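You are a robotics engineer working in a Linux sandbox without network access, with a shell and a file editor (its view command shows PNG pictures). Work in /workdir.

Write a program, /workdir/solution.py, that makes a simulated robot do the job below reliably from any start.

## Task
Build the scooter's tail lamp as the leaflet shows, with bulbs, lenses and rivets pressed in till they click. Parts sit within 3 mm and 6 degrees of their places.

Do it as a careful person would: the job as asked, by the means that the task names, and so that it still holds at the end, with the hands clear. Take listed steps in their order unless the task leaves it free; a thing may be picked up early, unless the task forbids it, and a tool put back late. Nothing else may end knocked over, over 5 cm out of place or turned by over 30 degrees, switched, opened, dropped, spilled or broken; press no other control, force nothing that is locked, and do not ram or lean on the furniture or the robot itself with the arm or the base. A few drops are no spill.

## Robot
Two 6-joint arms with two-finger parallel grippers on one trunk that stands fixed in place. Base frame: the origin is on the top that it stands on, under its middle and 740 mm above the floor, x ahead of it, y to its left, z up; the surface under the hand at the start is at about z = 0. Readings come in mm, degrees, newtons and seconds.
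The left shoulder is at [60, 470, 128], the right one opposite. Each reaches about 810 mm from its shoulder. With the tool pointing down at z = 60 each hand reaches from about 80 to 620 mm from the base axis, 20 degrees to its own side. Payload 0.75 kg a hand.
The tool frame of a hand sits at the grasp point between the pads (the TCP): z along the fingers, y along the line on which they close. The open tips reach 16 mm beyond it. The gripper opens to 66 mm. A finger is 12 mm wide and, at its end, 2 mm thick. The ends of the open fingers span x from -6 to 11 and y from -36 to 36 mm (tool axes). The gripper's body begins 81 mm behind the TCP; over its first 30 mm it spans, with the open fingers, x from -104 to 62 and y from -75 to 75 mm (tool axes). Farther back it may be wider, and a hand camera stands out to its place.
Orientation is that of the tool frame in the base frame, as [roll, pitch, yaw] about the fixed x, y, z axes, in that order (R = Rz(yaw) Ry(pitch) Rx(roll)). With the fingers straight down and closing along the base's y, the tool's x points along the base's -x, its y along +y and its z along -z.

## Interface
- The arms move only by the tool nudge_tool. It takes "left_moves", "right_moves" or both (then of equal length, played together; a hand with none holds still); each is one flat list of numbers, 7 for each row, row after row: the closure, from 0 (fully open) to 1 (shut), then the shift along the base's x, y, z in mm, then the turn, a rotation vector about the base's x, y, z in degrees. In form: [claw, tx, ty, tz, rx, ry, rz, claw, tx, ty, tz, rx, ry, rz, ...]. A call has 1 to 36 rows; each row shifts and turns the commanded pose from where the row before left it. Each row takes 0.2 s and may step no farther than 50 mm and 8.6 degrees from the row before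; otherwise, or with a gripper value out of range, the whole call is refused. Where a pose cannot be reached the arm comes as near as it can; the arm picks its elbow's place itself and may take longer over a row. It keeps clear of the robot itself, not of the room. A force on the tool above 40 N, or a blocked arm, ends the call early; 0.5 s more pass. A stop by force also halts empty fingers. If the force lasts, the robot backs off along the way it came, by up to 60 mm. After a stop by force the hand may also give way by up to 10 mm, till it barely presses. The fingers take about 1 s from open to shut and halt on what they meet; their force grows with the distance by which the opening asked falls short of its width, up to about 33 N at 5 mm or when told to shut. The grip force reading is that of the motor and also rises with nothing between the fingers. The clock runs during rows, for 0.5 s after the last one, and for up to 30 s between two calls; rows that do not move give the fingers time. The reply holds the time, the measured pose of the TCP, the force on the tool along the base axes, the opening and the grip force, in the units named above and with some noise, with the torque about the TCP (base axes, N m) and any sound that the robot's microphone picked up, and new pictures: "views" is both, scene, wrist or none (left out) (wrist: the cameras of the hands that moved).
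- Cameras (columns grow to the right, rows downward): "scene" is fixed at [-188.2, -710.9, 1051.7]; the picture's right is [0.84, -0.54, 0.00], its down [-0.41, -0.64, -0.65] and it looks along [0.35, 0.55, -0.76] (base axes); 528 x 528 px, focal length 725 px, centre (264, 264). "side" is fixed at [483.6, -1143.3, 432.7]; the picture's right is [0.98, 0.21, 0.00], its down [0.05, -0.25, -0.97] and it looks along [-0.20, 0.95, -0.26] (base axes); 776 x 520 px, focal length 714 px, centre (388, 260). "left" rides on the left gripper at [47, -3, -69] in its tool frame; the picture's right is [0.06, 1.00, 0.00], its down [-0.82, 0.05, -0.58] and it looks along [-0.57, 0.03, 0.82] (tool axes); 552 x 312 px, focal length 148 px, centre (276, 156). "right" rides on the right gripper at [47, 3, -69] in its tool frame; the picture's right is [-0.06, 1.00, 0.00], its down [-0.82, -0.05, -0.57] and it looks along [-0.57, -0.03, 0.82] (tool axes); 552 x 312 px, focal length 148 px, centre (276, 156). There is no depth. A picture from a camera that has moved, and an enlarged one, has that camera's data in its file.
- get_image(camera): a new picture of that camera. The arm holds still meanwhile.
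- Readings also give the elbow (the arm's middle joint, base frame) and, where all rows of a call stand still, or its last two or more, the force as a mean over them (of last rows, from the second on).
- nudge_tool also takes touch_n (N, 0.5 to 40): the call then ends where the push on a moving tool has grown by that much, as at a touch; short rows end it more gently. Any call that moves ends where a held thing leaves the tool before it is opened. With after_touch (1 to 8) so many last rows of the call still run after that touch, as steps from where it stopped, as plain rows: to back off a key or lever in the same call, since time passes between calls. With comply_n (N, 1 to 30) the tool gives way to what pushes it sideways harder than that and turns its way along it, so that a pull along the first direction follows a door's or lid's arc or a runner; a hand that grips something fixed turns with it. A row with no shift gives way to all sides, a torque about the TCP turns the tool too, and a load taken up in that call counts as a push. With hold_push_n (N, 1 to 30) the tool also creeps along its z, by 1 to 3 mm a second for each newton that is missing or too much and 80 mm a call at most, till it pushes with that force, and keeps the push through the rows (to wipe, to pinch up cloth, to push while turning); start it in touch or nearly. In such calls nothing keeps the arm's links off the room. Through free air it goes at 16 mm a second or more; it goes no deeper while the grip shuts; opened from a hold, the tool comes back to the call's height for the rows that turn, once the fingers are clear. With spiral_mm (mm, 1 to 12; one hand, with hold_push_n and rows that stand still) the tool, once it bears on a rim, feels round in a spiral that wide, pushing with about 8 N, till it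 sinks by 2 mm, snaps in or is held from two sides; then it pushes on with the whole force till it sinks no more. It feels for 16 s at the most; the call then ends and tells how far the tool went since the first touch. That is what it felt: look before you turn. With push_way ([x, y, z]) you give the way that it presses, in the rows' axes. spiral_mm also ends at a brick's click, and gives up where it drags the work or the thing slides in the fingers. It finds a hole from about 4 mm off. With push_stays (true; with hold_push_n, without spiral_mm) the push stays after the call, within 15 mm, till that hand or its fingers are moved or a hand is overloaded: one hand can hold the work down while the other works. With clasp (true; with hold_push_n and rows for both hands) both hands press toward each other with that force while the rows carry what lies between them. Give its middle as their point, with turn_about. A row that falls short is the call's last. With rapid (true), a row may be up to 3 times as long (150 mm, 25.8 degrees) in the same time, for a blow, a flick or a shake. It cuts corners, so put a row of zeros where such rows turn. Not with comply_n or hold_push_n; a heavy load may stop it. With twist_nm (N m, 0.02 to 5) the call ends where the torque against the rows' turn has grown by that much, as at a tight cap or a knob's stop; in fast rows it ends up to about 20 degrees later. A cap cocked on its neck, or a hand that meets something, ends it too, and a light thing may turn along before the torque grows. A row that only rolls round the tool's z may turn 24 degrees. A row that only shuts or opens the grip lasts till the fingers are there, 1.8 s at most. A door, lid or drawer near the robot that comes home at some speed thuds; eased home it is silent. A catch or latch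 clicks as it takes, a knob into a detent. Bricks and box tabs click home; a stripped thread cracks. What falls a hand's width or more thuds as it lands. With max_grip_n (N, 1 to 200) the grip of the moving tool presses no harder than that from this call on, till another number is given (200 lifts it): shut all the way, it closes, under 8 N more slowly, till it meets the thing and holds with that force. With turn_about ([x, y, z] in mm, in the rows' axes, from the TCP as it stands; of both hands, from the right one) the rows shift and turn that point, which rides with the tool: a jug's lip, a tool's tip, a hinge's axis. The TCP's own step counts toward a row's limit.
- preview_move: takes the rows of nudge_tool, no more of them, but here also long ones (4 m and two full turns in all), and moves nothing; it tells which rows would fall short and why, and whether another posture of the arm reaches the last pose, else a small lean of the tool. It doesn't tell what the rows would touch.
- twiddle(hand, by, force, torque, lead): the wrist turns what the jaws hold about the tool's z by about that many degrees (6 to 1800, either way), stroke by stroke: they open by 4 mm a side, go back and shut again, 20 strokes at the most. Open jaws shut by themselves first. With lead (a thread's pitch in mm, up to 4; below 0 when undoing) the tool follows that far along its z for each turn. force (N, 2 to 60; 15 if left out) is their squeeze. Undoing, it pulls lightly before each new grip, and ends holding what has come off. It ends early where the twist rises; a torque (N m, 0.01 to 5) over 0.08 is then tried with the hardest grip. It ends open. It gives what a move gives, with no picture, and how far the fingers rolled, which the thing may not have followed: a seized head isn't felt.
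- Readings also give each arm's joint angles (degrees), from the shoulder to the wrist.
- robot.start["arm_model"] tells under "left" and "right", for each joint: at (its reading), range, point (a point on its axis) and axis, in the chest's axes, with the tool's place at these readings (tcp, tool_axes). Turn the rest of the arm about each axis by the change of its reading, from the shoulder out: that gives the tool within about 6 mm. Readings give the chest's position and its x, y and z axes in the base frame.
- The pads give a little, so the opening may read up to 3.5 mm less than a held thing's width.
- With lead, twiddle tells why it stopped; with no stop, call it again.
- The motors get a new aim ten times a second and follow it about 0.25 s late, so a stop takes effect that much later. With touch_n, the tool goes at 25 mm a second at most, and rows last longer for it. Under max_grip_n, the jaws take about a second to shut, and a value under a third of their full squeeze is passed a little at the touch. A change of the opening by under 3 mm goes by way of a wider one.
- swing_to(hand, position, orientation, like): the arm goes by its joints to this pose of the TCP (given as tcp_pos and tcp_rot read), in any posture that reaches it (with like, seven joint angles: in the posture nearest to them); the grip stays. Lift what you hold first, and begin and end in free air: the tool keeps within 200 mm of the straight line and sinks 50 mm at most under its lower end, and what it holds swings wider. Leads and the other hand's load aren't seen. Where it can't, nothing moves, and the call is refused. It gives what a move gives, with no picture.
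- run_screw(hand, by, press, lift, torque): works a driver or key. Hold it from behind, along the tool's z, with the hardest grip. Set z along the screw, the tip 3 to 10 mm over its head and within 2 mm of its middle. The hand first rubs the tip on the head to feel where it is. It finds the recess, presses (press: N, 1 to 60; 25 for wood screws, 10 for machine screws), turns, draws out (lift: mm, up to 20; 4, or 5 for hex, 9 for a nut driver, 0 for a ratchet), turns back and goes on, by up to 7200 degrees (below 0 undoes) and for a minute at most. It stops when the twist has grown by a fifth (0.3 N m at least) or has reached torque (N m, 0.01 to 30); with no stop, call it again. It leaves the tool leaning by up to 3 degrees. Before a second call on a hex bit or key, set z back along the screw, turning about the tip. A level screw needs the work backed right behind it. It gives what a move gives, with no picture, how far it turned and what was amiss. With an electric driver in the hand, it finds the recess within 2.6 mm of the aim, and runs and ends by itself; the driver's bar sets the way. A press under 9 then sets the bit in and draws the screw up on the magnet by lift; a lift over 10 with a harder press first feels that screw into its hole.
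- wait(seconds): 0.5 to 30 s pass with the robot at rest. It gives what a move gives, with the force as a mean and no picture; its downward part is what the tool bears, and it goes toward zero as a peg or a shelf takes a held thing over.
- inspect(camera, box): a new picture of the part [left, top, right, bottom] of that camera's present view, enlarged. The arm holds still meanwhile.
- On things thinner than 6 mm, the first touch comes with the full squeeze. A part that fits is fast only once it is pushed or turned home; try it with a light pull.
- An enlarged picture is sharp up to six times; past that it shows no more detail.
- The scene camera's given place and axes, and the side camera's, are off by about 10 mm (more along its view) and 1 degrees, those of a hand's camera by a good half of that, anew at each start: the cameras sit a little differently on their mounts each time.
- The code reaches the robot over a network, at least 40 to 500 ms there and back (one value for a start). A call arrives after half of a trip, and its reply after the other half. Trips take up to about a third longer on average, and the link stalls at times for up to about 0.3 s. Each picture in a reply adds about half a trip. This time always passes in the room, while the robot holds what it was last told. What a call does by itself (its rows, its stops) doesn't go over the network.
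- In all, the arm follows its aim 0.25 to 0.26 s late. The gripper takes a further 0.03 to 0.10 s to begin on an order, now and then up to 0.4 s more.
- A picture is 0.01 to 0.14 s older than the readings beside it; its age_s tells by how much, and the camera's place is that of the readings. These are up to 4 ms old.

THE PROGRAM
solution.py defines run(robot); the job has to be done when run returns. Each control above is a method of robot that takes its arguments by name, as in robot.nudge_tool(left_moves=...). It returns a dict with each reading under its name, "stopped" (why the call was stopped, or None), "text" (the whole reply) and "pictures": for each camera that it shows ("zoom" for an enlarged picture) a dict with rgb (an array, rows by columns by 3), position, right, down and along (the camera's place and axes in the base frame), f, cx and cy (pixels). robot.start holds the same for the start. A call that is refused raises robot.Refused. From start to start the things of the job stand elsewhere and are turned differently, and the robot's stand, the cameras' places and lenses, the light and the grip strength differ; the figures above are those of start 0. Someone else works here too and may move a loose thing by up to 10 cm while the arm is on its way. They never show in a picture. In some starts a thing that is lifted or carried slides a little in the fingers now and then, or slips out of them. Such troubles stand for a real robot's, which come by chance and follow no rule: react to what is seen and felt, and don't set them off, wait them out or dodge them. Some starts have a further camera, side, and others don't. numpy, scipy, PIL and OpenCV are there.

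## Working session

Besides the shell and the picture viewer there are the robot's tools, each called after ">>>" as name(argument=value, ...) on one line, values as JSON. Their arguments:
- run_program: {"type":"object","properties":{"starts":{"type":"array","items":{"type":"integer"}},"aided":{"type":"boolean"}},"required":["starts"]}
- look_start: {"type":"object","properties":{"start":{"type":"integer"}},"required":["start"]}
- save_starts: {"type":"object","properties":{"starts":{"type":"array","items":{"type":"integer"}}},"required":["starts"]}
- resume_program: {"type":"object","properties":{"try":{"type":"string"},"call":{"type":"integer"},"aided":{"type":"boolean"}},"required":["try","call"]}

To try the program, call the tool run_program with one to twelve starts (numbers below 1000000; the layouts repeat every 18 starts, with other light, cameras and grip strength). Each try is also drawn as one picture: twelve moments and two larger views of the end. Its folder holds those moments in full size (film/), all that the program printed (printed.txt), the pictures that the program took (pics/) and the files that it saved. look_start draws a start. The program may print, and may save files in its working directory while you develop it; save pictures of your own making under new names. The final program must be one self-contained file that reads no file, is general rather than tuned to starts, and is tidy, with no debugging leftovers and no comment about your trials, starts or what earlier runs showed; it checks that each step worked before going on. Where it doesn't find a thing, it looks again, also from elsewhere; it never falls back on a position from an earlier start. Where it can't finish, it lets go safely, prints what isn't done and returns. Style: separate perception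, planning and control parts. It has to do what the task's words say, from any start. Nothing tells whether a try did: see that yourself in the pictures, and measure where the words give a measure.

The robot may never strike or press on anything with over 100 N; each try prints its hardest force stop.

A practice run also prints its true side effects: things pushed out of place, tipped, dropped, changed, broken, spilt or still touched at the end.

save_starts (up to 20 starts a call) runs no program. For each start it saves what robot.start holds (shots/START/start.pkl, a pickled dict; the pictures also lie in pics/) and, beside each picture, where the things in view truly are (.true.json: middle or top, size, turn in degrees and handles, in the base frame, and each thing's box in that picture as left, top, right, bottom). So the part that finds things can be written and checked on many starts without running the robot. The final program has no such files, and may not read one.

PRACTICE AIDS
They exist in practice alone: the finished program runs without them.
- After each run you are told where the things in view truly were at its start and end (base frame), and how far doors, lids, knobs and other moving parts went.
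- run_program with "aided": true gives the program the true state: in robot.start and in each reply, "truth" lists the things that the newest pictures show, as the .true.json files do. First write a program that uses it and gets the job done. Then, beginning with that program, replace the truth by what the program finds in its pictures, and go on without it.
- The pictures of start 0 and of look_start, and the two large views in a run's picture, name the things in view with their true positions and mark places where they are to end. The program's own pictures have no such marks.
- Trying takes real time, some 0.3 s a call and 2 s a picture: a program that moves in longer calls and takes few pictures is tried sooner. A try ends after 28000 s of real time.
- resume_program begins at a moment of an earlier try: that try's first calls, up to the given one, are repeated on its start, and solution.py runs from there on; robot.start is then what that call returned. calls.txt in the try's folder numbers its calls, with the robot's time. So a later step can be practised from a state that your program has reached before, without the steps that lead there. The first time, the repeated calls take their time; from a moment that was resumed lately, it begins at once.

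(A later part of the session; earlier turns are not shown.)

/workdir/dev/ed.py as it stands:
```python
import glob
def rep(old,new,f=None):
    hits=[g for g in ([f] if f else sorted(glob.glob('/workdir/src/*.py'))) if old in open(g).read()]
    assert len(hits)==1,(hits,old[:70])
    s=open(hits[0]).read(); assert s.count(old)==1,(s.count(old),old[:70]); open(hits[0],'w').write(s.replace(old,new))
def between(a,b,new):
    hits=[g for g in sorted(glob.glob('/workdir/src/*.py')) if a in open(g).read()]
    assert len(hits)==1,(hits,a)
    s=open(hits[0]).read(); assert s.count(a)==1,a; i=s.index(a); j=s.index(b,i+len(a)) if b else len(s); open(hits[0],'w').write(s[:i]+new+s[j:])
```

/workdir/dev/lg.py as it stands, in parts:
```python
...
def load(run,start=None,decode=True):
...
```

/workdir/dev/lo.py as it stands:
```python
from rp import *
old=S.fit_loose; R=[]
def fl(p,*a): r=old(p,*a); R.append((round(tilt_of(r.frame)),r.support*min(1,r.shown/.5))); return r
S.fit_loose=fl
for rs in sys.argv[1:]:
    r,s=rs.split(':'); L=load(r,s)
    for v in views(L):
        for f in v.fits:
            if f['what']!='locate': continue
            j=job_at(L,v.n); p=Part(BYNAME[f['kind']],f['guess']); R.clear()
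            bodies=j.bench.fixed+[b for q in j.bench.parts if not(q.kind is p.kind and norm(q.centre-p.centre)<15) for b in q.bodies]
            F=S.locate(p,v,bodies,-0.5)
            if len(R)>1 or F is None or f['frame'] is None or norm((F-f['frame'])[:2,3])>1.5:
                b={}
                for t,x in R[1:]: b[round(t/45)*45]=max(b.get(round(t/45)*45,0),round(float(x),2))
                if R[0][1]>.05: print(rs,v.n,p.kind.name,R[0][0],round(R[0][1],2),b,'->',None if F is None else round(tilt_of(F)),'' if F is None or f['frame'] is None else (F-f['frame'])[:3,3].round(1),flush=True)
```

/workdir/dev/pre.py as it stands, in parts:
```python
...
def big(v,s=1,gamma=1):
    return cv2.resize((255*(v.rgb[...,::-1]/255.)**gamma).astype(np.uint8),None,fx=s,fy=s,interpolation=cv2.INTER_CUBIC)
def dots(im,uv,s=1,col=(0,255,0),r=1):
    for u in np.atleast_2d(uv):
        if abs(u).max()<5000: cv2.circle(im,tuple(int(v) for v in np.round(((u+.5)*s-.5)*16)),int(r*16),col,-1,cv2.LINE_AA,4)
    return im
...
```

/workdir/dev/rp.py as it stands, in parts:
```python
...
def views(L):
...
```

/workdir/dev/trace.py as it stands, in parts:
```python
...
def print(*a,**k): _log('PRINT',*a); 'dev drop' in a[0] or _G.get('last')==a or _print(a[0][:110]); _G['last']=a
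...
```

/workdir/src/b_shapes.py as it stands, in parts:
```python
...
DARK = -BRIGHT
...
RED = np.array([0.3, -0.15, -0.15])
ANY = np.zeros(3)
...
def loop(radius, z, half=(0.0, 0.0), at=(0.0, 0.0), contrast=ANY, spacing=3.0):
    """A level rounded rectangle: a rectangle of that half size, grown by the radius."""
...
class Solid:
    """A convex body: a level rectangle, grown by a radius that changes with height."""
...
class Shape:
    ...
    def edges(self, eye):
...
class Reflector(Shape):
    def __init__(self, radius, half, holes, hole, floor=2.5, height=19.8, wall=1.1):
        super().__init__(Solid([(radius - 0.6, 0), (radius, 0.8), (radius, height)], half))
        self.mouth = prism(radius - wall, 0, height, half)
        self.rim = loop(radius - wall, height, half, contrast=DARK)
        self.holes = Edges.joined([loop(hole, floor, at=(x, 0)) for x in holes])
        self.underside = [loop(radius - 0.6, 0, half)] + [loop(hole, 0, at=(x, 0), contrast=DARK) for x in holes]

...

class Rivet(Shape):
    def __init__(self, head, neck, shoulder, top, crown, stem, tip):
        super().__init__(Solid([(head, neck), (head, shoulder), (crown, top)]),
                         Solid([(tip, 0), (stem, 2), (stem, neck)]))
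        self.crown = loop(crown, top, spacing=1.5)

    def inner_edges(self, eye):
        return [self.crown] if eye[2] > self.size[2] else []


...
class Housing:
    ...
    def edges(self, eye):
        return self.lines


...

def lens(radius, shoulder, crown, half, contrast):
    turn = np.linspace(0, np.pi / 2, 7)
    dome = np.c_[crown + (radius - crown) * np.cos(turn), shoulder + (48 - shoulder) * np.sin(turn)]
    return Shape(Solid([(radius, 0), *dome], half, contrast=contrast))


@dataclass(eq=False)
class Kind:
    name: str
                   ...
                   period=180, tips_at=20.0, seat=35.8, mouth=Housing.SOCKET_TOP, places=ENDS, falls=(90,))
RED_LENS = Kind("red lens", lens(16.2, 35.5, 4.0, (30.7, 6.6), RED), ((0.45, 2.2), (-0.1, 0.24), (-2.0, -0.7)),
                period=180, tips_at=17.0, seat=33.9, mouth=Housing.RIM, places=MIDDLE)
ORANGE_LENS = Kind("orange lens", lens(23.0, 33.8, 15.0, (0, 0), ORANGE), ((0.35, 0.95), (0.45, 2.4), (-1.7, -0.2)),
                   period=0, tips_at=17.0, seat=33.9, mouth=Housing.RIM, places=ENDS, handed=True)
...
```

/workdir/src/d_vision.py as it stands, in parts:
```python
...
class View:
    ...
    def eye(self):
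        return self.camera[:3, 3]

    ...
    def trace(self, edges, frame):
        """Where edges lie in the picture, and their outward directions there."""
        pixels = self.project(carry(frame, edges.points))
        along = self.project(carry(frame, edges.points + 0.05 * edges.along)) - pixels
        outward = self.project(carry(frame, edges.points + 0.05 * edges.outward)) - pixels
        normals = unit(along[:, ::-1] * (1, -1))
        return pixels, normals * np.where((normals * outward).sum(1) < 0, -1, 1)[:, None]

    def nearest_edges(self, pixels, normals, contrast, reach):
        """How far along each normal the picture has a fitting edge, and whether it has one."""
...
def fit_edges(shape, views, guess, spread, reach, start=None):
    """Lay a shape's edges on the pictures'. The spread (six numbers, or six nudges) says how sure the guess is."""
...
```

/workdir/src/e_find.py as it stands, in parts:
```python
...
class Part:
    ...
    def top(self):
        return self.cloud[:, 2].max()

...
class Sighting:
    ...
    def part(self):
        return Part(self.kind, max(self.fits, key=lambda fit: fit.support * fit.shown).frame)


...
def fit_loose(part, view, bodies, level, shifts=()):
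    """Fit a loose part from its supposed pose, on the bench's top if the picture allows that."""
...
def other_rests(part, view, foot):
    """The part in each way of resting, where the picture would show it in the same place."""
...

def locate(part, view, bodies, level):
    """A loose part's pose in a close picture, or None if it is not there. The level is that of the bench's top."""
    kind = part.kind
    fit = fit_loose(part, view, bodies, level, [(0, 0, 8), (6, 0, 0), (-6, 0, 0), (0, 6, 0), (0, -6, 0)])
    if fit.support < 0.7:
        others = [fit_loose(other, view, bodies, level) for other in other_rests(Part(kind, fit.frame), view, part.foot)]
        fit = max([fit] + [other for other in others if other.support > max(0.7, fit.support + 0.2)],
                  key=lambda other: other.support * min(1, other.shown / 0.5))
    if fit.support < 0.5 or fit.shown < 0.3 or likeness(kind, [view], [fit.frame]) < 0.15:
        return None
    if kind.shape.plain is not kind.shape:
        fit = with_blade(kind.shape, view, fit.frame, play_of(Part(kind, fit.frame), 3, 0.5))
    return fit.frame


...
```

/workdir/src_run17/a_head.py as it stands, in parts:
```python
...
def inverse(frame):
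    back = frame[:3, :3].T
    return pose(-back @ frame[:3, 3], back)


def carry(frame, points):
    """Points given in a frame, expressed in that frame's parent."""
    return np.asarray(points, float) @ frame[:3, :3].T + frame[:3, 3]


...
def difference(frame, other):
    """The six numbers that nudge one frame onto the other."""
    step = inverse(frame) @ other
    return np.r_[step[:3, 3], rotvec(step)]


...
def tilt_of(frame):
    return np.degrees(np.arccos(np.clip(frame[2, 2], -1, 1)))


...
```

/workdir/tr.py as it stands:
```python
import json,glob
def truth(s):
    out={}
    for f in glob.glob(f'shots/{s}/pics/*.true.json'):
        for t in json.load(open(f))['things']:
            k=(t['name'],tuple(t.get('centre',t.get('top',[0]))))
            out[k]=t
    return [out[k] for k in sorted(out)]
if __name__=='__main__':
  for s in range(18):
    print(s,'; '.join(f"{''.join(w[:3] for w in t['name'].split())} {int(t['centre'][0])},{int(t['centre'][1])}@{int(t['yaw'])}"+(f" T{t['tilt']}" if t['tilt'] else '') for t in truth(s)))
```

View /workdir/v/a.png

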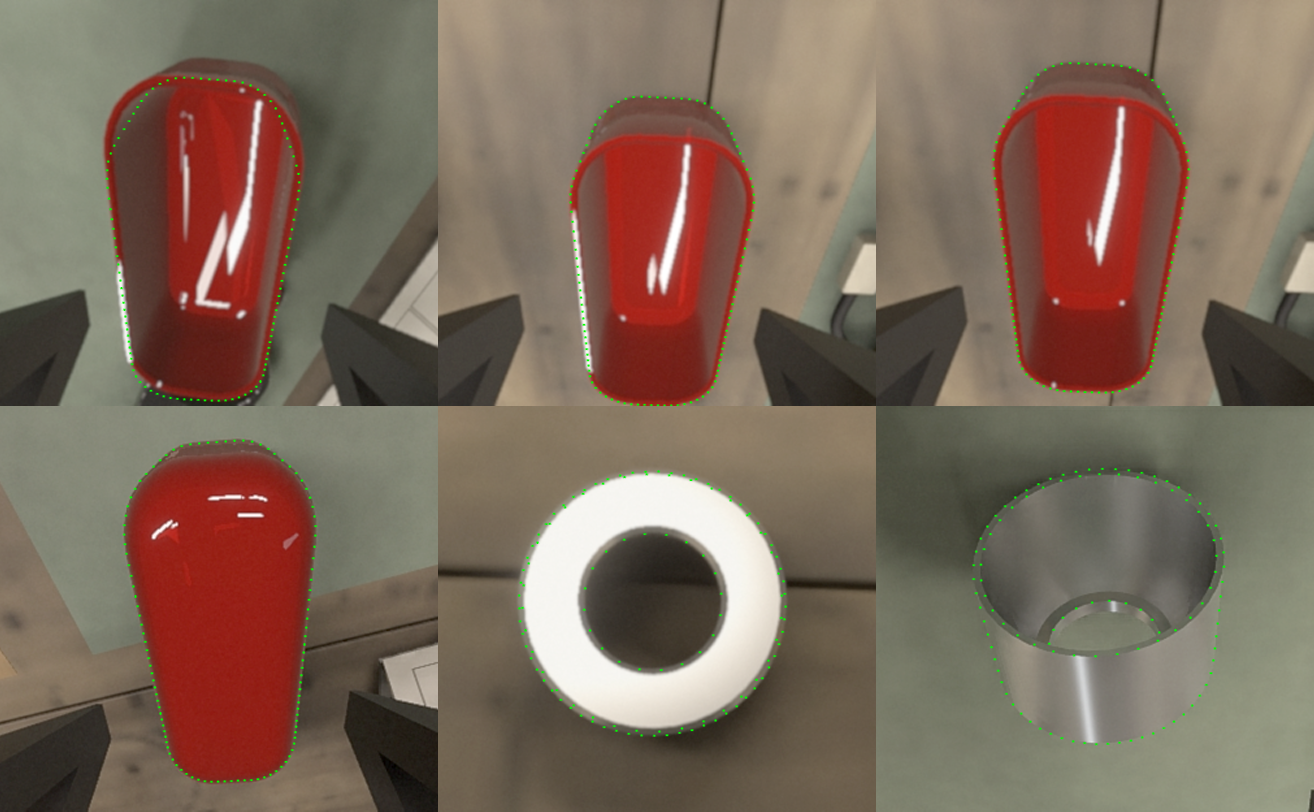

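```bash
cd /workdir && cat > dev/e2.py <<'E'
from ed import *
rep("self.underside = [loop(radius - 0.6, 0, half)] + [loop(hole, 0, at=(x, 0), contrast=DARK) for x in holes]",
    "self.underside = [loop(radius - wall, 0, half), *(loop(hole + 0.7, 0, at=(x, 0)) for x in holes)]")
between("def lens(radius","@dataclass(eq=False)\nclass Kind","")
rep("class Rivet(Shape):",'''class Lens(Shape):
    def __init__(self, radius, shoulder, crown, half, contrast, height=48.0, wall=1.4):
        turn = np.linspace(0, np.pi / 2, 7)
        dome = np.c_[crown + (radius - crown) * np.cos(turn), shoulder + (height - shoulder) * np.sin(turn)]
        super().__init__(Solid([(radius, 0), *dome], half, contrast=contrast))
        self.rim = [loop(radius, 0, half, contrast=contrast), loop(radius - wall, 0, half, contrast=-contrast)]

    def inner_edges(self, eye):
        return self.rim if eye[2] < -10 else []


class Rivet(Shape):''')
rep('"red lens", lens(','"red lens", Lens(');rep('"orange lens", lens(','"orange lens", Lens(')
between("def locate(part","    if fit.support < 0.5 or",'''def locate(part, view, bodies, level):
    """A loose part's pose in a close picture, or None if it is not there. The level is that of the bench's top."""
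    kind, shifts = part.kind, [(0, 0, 8), (6, 0, 0), (-6, 0, 0), (0, 6, 0), (0, -6, 0)]

    def merit(fit):
        return fit.support * min(1, fit.shown / 0.5) - 0.1 * (Part(kind, fit.frame).foot > level + 5)

    fit = fit_loose(part, view, bodies, level, shifts)
    if merit(fit) < 0.7:
        rough = [fit_loose(other, view, bodies, level) for other in other_rests(Part(kind, fit.frame), view, part.foot)]
        other = max((fit_loose(Part(kind, other.frame), view, bodies, level, shifts)
                     for other in sorted(rough, key=merit)[-4:]), key=merit)
        fit = other if merit(other) > max(0.6, merit(fit) + 0.15) else fit
''')
E
./py dev/e2.py && ./build final && (timeout 550 ./py dev/lo.py 17:44 17:47 17:49 17:50 17:52 17:53 17:57 17:69 14:36 14:37 14:45 15:46 15:51 > /tmp/o1 &  timeout 550 ./py dev/lo.py 18:44 18:49 18:52 18:47 >/tmp/o2; wait); cat /tmp/o1 /tmp/o2
```

```text
17:44 226 red lens 0 0.66 {0: 0.67, 90: 0.47, 180: 0.39} -> 0 [0.  0.  0.1]
17:44 554 rivet 0 0.35 {0: 0.35, 90: 0.54, 45: 0.42, 180: 0.94} -> 180 
17:47 241 red lens 0 0.62 {0: 0.62, 90: 0.67, 180: 0.45} -> 0 [-0.  -0.1 -0.3]
17:52 291 red lens 3 0.26 {0: 0.25, 90: 0.56, 180: 0.18} -> None 
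14:37 267 red lens 0 0.58 {0: 0.69, 90: 0.49, 180: 0.44} -> 0 [-0.  -0.  -0.4]
14:45 288 surround 0 0.83 {} -> 0 [-0.4 -1.9  1.6]
14:45 296 surround 0 0.77 {} -> 0 [-0.6  3.8  2.8]
14:45 299 surround 0 0.83 {} -> 0 [-0.6  3.2  3.2]
18:44 91 long reflector 0 0.08 {0: 0.07, 90: 0.28, 180: 0.11} -> None 
18:44 369 red lens 0 0.67 {0: 0.67, 90: 0.41, 180: 0.41} -> 0 [-0.  -0.   0.1]
18:44 480 rivet 101 0.42 {0: 0.12, 90: 0.98, 45: 0.43, 180: 0.35} -> 71 
18:44 486 rivet 0 0.32 {0: 0.29, 90: 0.97, 45: 0.33, 180: 0.37, 135: 0.5} -> 71 
18:44 558 rivet 71 0.94 {} -> 71 [-0.2  2.9 -2.3]
18:49 370 red lens 0 0.54 {0: 0.46, 90: 0.58, 180: 0.37} -> 0 [0. 0. 0.]
18:49 413 red lens 0 0.62 {0: 0.63, 90: 0.73, 180: 0.73} -> 180 [ 0.  -5.8 36.3]
18:49 459 red lens 0 0.61 {0: 0.44, 90: 0.72, 180: 0.74} -> 180 [ 0.   0.  36.3]
18:49 463 red lens 0 0.67 {0: 0.67, 90: 0.64, 180: 0.73} -> 180 [ 0.2  0.  36.5]
18:49 508 red lens 0 0.59 {0: 0.72, 90: 0.67, 180: 0.77} -> 180 [ 0.1 -6.1 36.3]
18:49 512 red lens 0 0.77 {0: 0.77, 90: 0.64, 180: 0.75} -> 0 [0. 0. 0.]
18:49 557 red lens 0 0.57 {0: 0.66, 90: 0.66, 180: 0.52} -> 88 [-22.  -11.6  13.9]
18:49 561 red lens 0 0.78 {0: 0.78, 90: 0.63, 180: 0.74} -> 0 [0. 0. 0.]
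18:49 606 red lens 0 0.57 {0: 0.68, 90: 0.66, 180: 0.51} -> 89 [-22.1 -11.7  14.2]
18:49 610 red lens 0 0.78 {0: 0.78, 90: 0.64, 180: 0.74} -> 0 [0. 0. 0.]
18:49 655 red lens 0 0.55 {0: 0.66, 90: 0.65, 180: 0.48} -> 88 [-21.9 -11.8  13.5]
18:49 659 red lens 0 0.78 {0: 0.78, 90: 0.63, 180: 0.76} -> 0 [0. 0. 0.]
18:49 704 red lens 0 0.56 {0: 0.75, 90: 0.55, 180: 0.8} -> 180 [ 0.1 -5.9 36.3]
18:49 708 red lens 0 0.75 {0: 0.76, 90: 0.63, 180: 0.71} -> 0 [0. 0. 0.]
18:49 753 red lens 0 0.49 {0: 0.6, 90: 0.48, 180: 0.63} -> 180 
18:52 162 round reflector 88 0.69 {0: 0.26, 90: 0.69, 180: 0.31} -> 88 [-0. -0.  0.]
18:47 219 clear bulb 93 0.12 {0: 0.1, 90: 0.18} -> None 
```

```bash
cd /workdir && cat > dev/t1.py <<'E'
from rp import *
print([t['size'] for t in truth(0) if 'lens' in t['name']])
ims=[]
for r,s,ns in (('18','49',((512,180),(557,180),(413,180))),('17','47',((241,0),)),('17','44',((226,0),)),('14','37',((267,0),))):
    L=load(r,s); V={v.n:v for v in views(L)}
    for n,tip in ns:
        v=V[n]; f=v.fits[0]; p=Part(BYNAME[f['kind']],f['frame'])
        c=[p] if tip is None else [q for q in other_rests(p,v,0.) if abs(tilt_of(q.frame)-tip)<5]
        fit=fit_loose(c[0],v,[],-.5); f2=fit_edges(p.kind.shape,[v],fit.frame,(3,3,3,2,2,2),2.); print(n,round(fit.support,2),round(f2.support,2),difference(fit.frame,f2.frame))
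        im=big(v,1.3,.7); F=fit.frame; e=p.kind.shape.edges(carry(inverse(F),v.eye)); px,nr=v.trace(e,F); o,fo=v.nearest_edges(px,nr,e.contrast,2.)
        for m,col in ((fo&(abs(o)<1),(0,255,0)),(fo&(o>=1),(255,255,0)),(fo&(o<=-1),(255,0,0)),(~fo,(0,255,255))):
            if m.any(): dots(im,px[m],1.3,col,1)
        ims.append(cv2.resize(im,(718,406))[:,140:-140])
cv2.imwrite('v/a.png',np.vstack([np.hstack(ims[i:i+3]) for i in range(0,len(ims),3)]))
E
./py dev/t1.py
```

```text
[[46.0, 46.0, 48.0], [46.0, 46.0, 48.0], [94.0, 46.0, 48.0]]
512 0.75 0.74 [ 0.2  -0.04 -0.24 -0.16 -0.86  0.09]
557 0.51 0.52 [-0.48  0.33  2.24 -3.47  0.04 -0.12]
413 0.73 0.7 [-0.03  0.03 -0.15  0.3   0.27 -0.03]
241 0.63 0.65 [ 0.13  0.06 -0.04  0.1  -0.31 -0.06]
226 0.66 0.66 [-0.24 -0.15 -0.34 -0.31  0.39 -0.06]
267 0.63 0.82 [ 1.18  1.16 -0.54  1.96 -2.03 -0.07]
```

View /workdir/v/a.png

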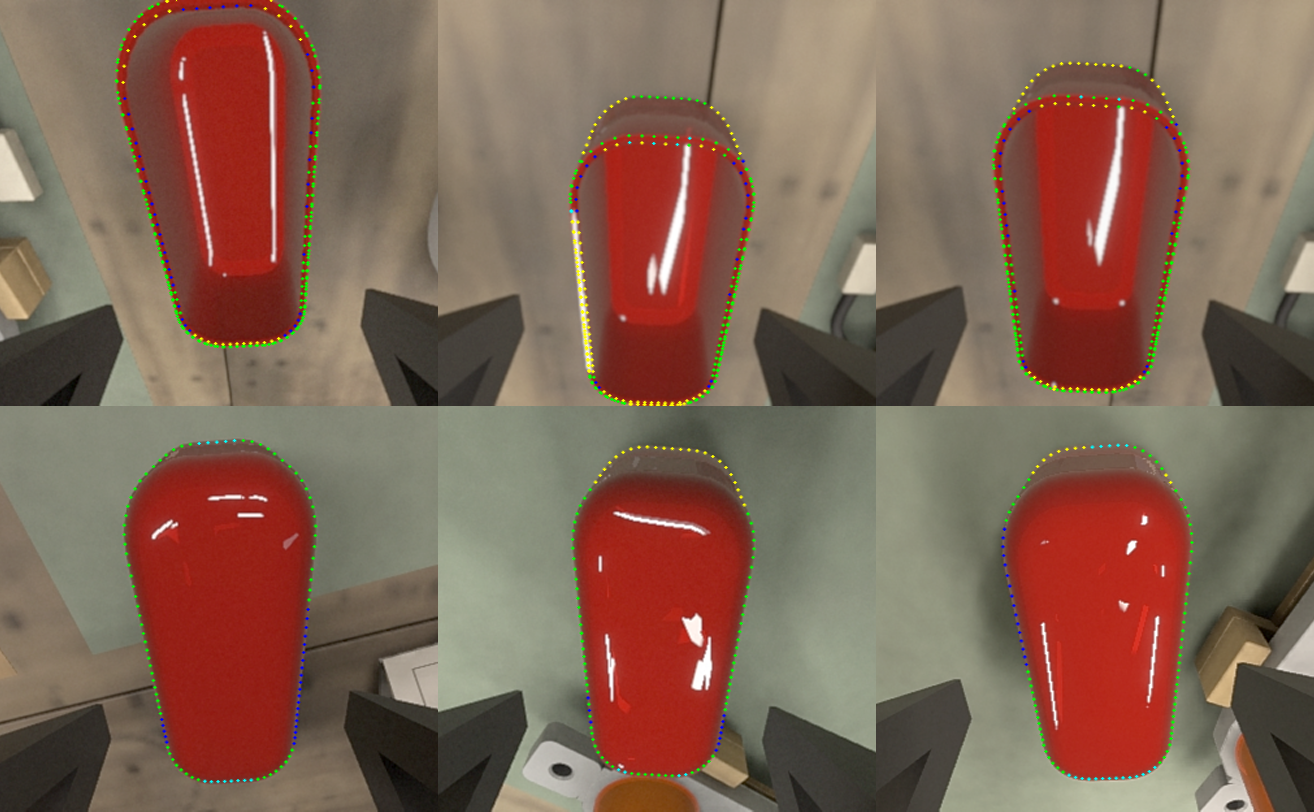

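```bash
cd /workdir && cat > dev/t1.py <<'E'
from rp import *
D=[]
for r,ss in (('17',(44,47,49,50,52,53,57,69)),('14',(36,37,45,48)),('18',(49,))):
  for s in ss:
    for v in views(load(r,str(s))):
        for f in v.fits:
            if f['kind']=='red lens' and f['frame'] is not None and (r!='18' or f['what']=='locate'): D.append((r,v,f))
pickle.dump(D,open('/tmp/rl.pkl','wb'))
for name,c in (('red',RED),('mix',np.array([.2,-.25,-.25])),('any',ANY)):
    sh=Lens(16.2, 35.5, 4.0, (30.7, 6.6), c); sh.rim=[loop(16.2,0,(30.7,6.6)),loop(14.5,0,(30.7,6.6))]; RED_LENS.shape=sh; R={}
    for r,v,f in D:
        p=Part(RED_LENS,f['frame'])
        if f['what']=='locate':
            sh_=[(0, 0, 8), (6, 0, 0), (-6, 0, 0), (0, 6, 0), (0, -6, 0)]
            for q in other_rests(p,v,0.):
                if not q.lying: R.setdefault((r=='18',round(tilt_of(q.frame))),[]).append(fit_loose(q,v,[],-.5,sh_).support)
        else: R.setdefault(f['what'],[]).append(fit_edges(sh,[v],p.frame,(1.5,)*6,2.5).support)
    print(name,{k:np.percentile(x,[0,10,50,100]).round(2).tolist() for k,x in R.items()})
E
timeout 550 ./py dev/t1.py
```

```text
red {(False, 0): [0.37, 0.63, 0.76, 0.94], (False, 180): [0.41, 0.46, 0.5, 0.64], 'hand': [0.63, 0.72, 0.77, 0.87], 'sits': [0.05, 0.7, 0.83, 1.0], (True, 0): [0.46, 0.58, 0.72, 0.79], (True, 180): [0.54, 0.61, 0.84, 0.89]}
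mix {(False, 0): [0.38, 0.69, 0.82, 0.95], (False, 180): [0.33, 0.41, 0.5, 0.59], 'hand': [0.71, 0.73, 0.8, 0.88], 'sits': [0.48, 0.7, 0.83, 1.0], (True, 0): [0.56, 0.71, 0.78, 0.92], (True, 180): [0.59, 0.65, 0.88, 0.95]}
any {(False, 0): [0.67, 0.77, 0.9, 0.99], (False, 180): [0.43, 0.45, 0.54, 0.68], 'hand': [0.71, 0.76, 0.83, 0.87], 'sits': [0.6, 0.81, 0.9, 1.0], (True, 0): [0.66, 0.73, 0.79, 0.92], (True, 180): [0.6, 0.65, 0.87, 0.95]}
```

```bash
cd /workdir && wc -l src/*.py && cat build && ls dev runs | head -120
```

```text
  172 src/a_head.py
  354 src/b_shapes.py
  154 src/c_control.py
  296 src/d_vision.py
  312 src/e_find.py
  306 src/f_plan.py
  416 src/g_job.py
 2010 total
#!/bin/bash
cd /workdir
if [ "$1" = final ]; then cat src/[a-g]_*.py > solution.py; else cat src/[a-g]_*.py dev/rec.py dev/trace.py "$@" > solution.py; fi
dev:
bl.py
cam.py
det.py
drop.py
dry.py
e1.py
e2.py
e3.py
e4.py
e4b.py
e5.py
e6.py
e7.py
e8.py
ed.py
ef.py
fake.py
fric.py
hfit.py
jr.py
jr2.py
kfit.py
kin.py
lg.py
lo.py
p1.py
plot.py
pre.py
pv.py
rec.py
res.py
rp.py
sfit.py
sfit2.py
show.py
t1.py
t2.py
trace.py
vw.py
x0.py

runs:
002_start1
003_start1
004_start1
004_start14
004_start3
005_start1
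006_start1
007_start1
008_start0
009_start0
010_start0
011_start0
012_start3
012_start8
013_start19
013_start22
013_start27
013_start28
013_start29
013_start30
013_start32
013_start33
014_start36
014_start37
014_start45
014_start48
015_start38
015_start39
015_start40
015_start41
015_start42
015_start43
015_start46
015_start51
016_start15
017_start44
017_start47
017_start49
017_start50
017_start52
017_start53
017_start57
017_start69
018_start44
018_start47
018_start49
018_start52
```

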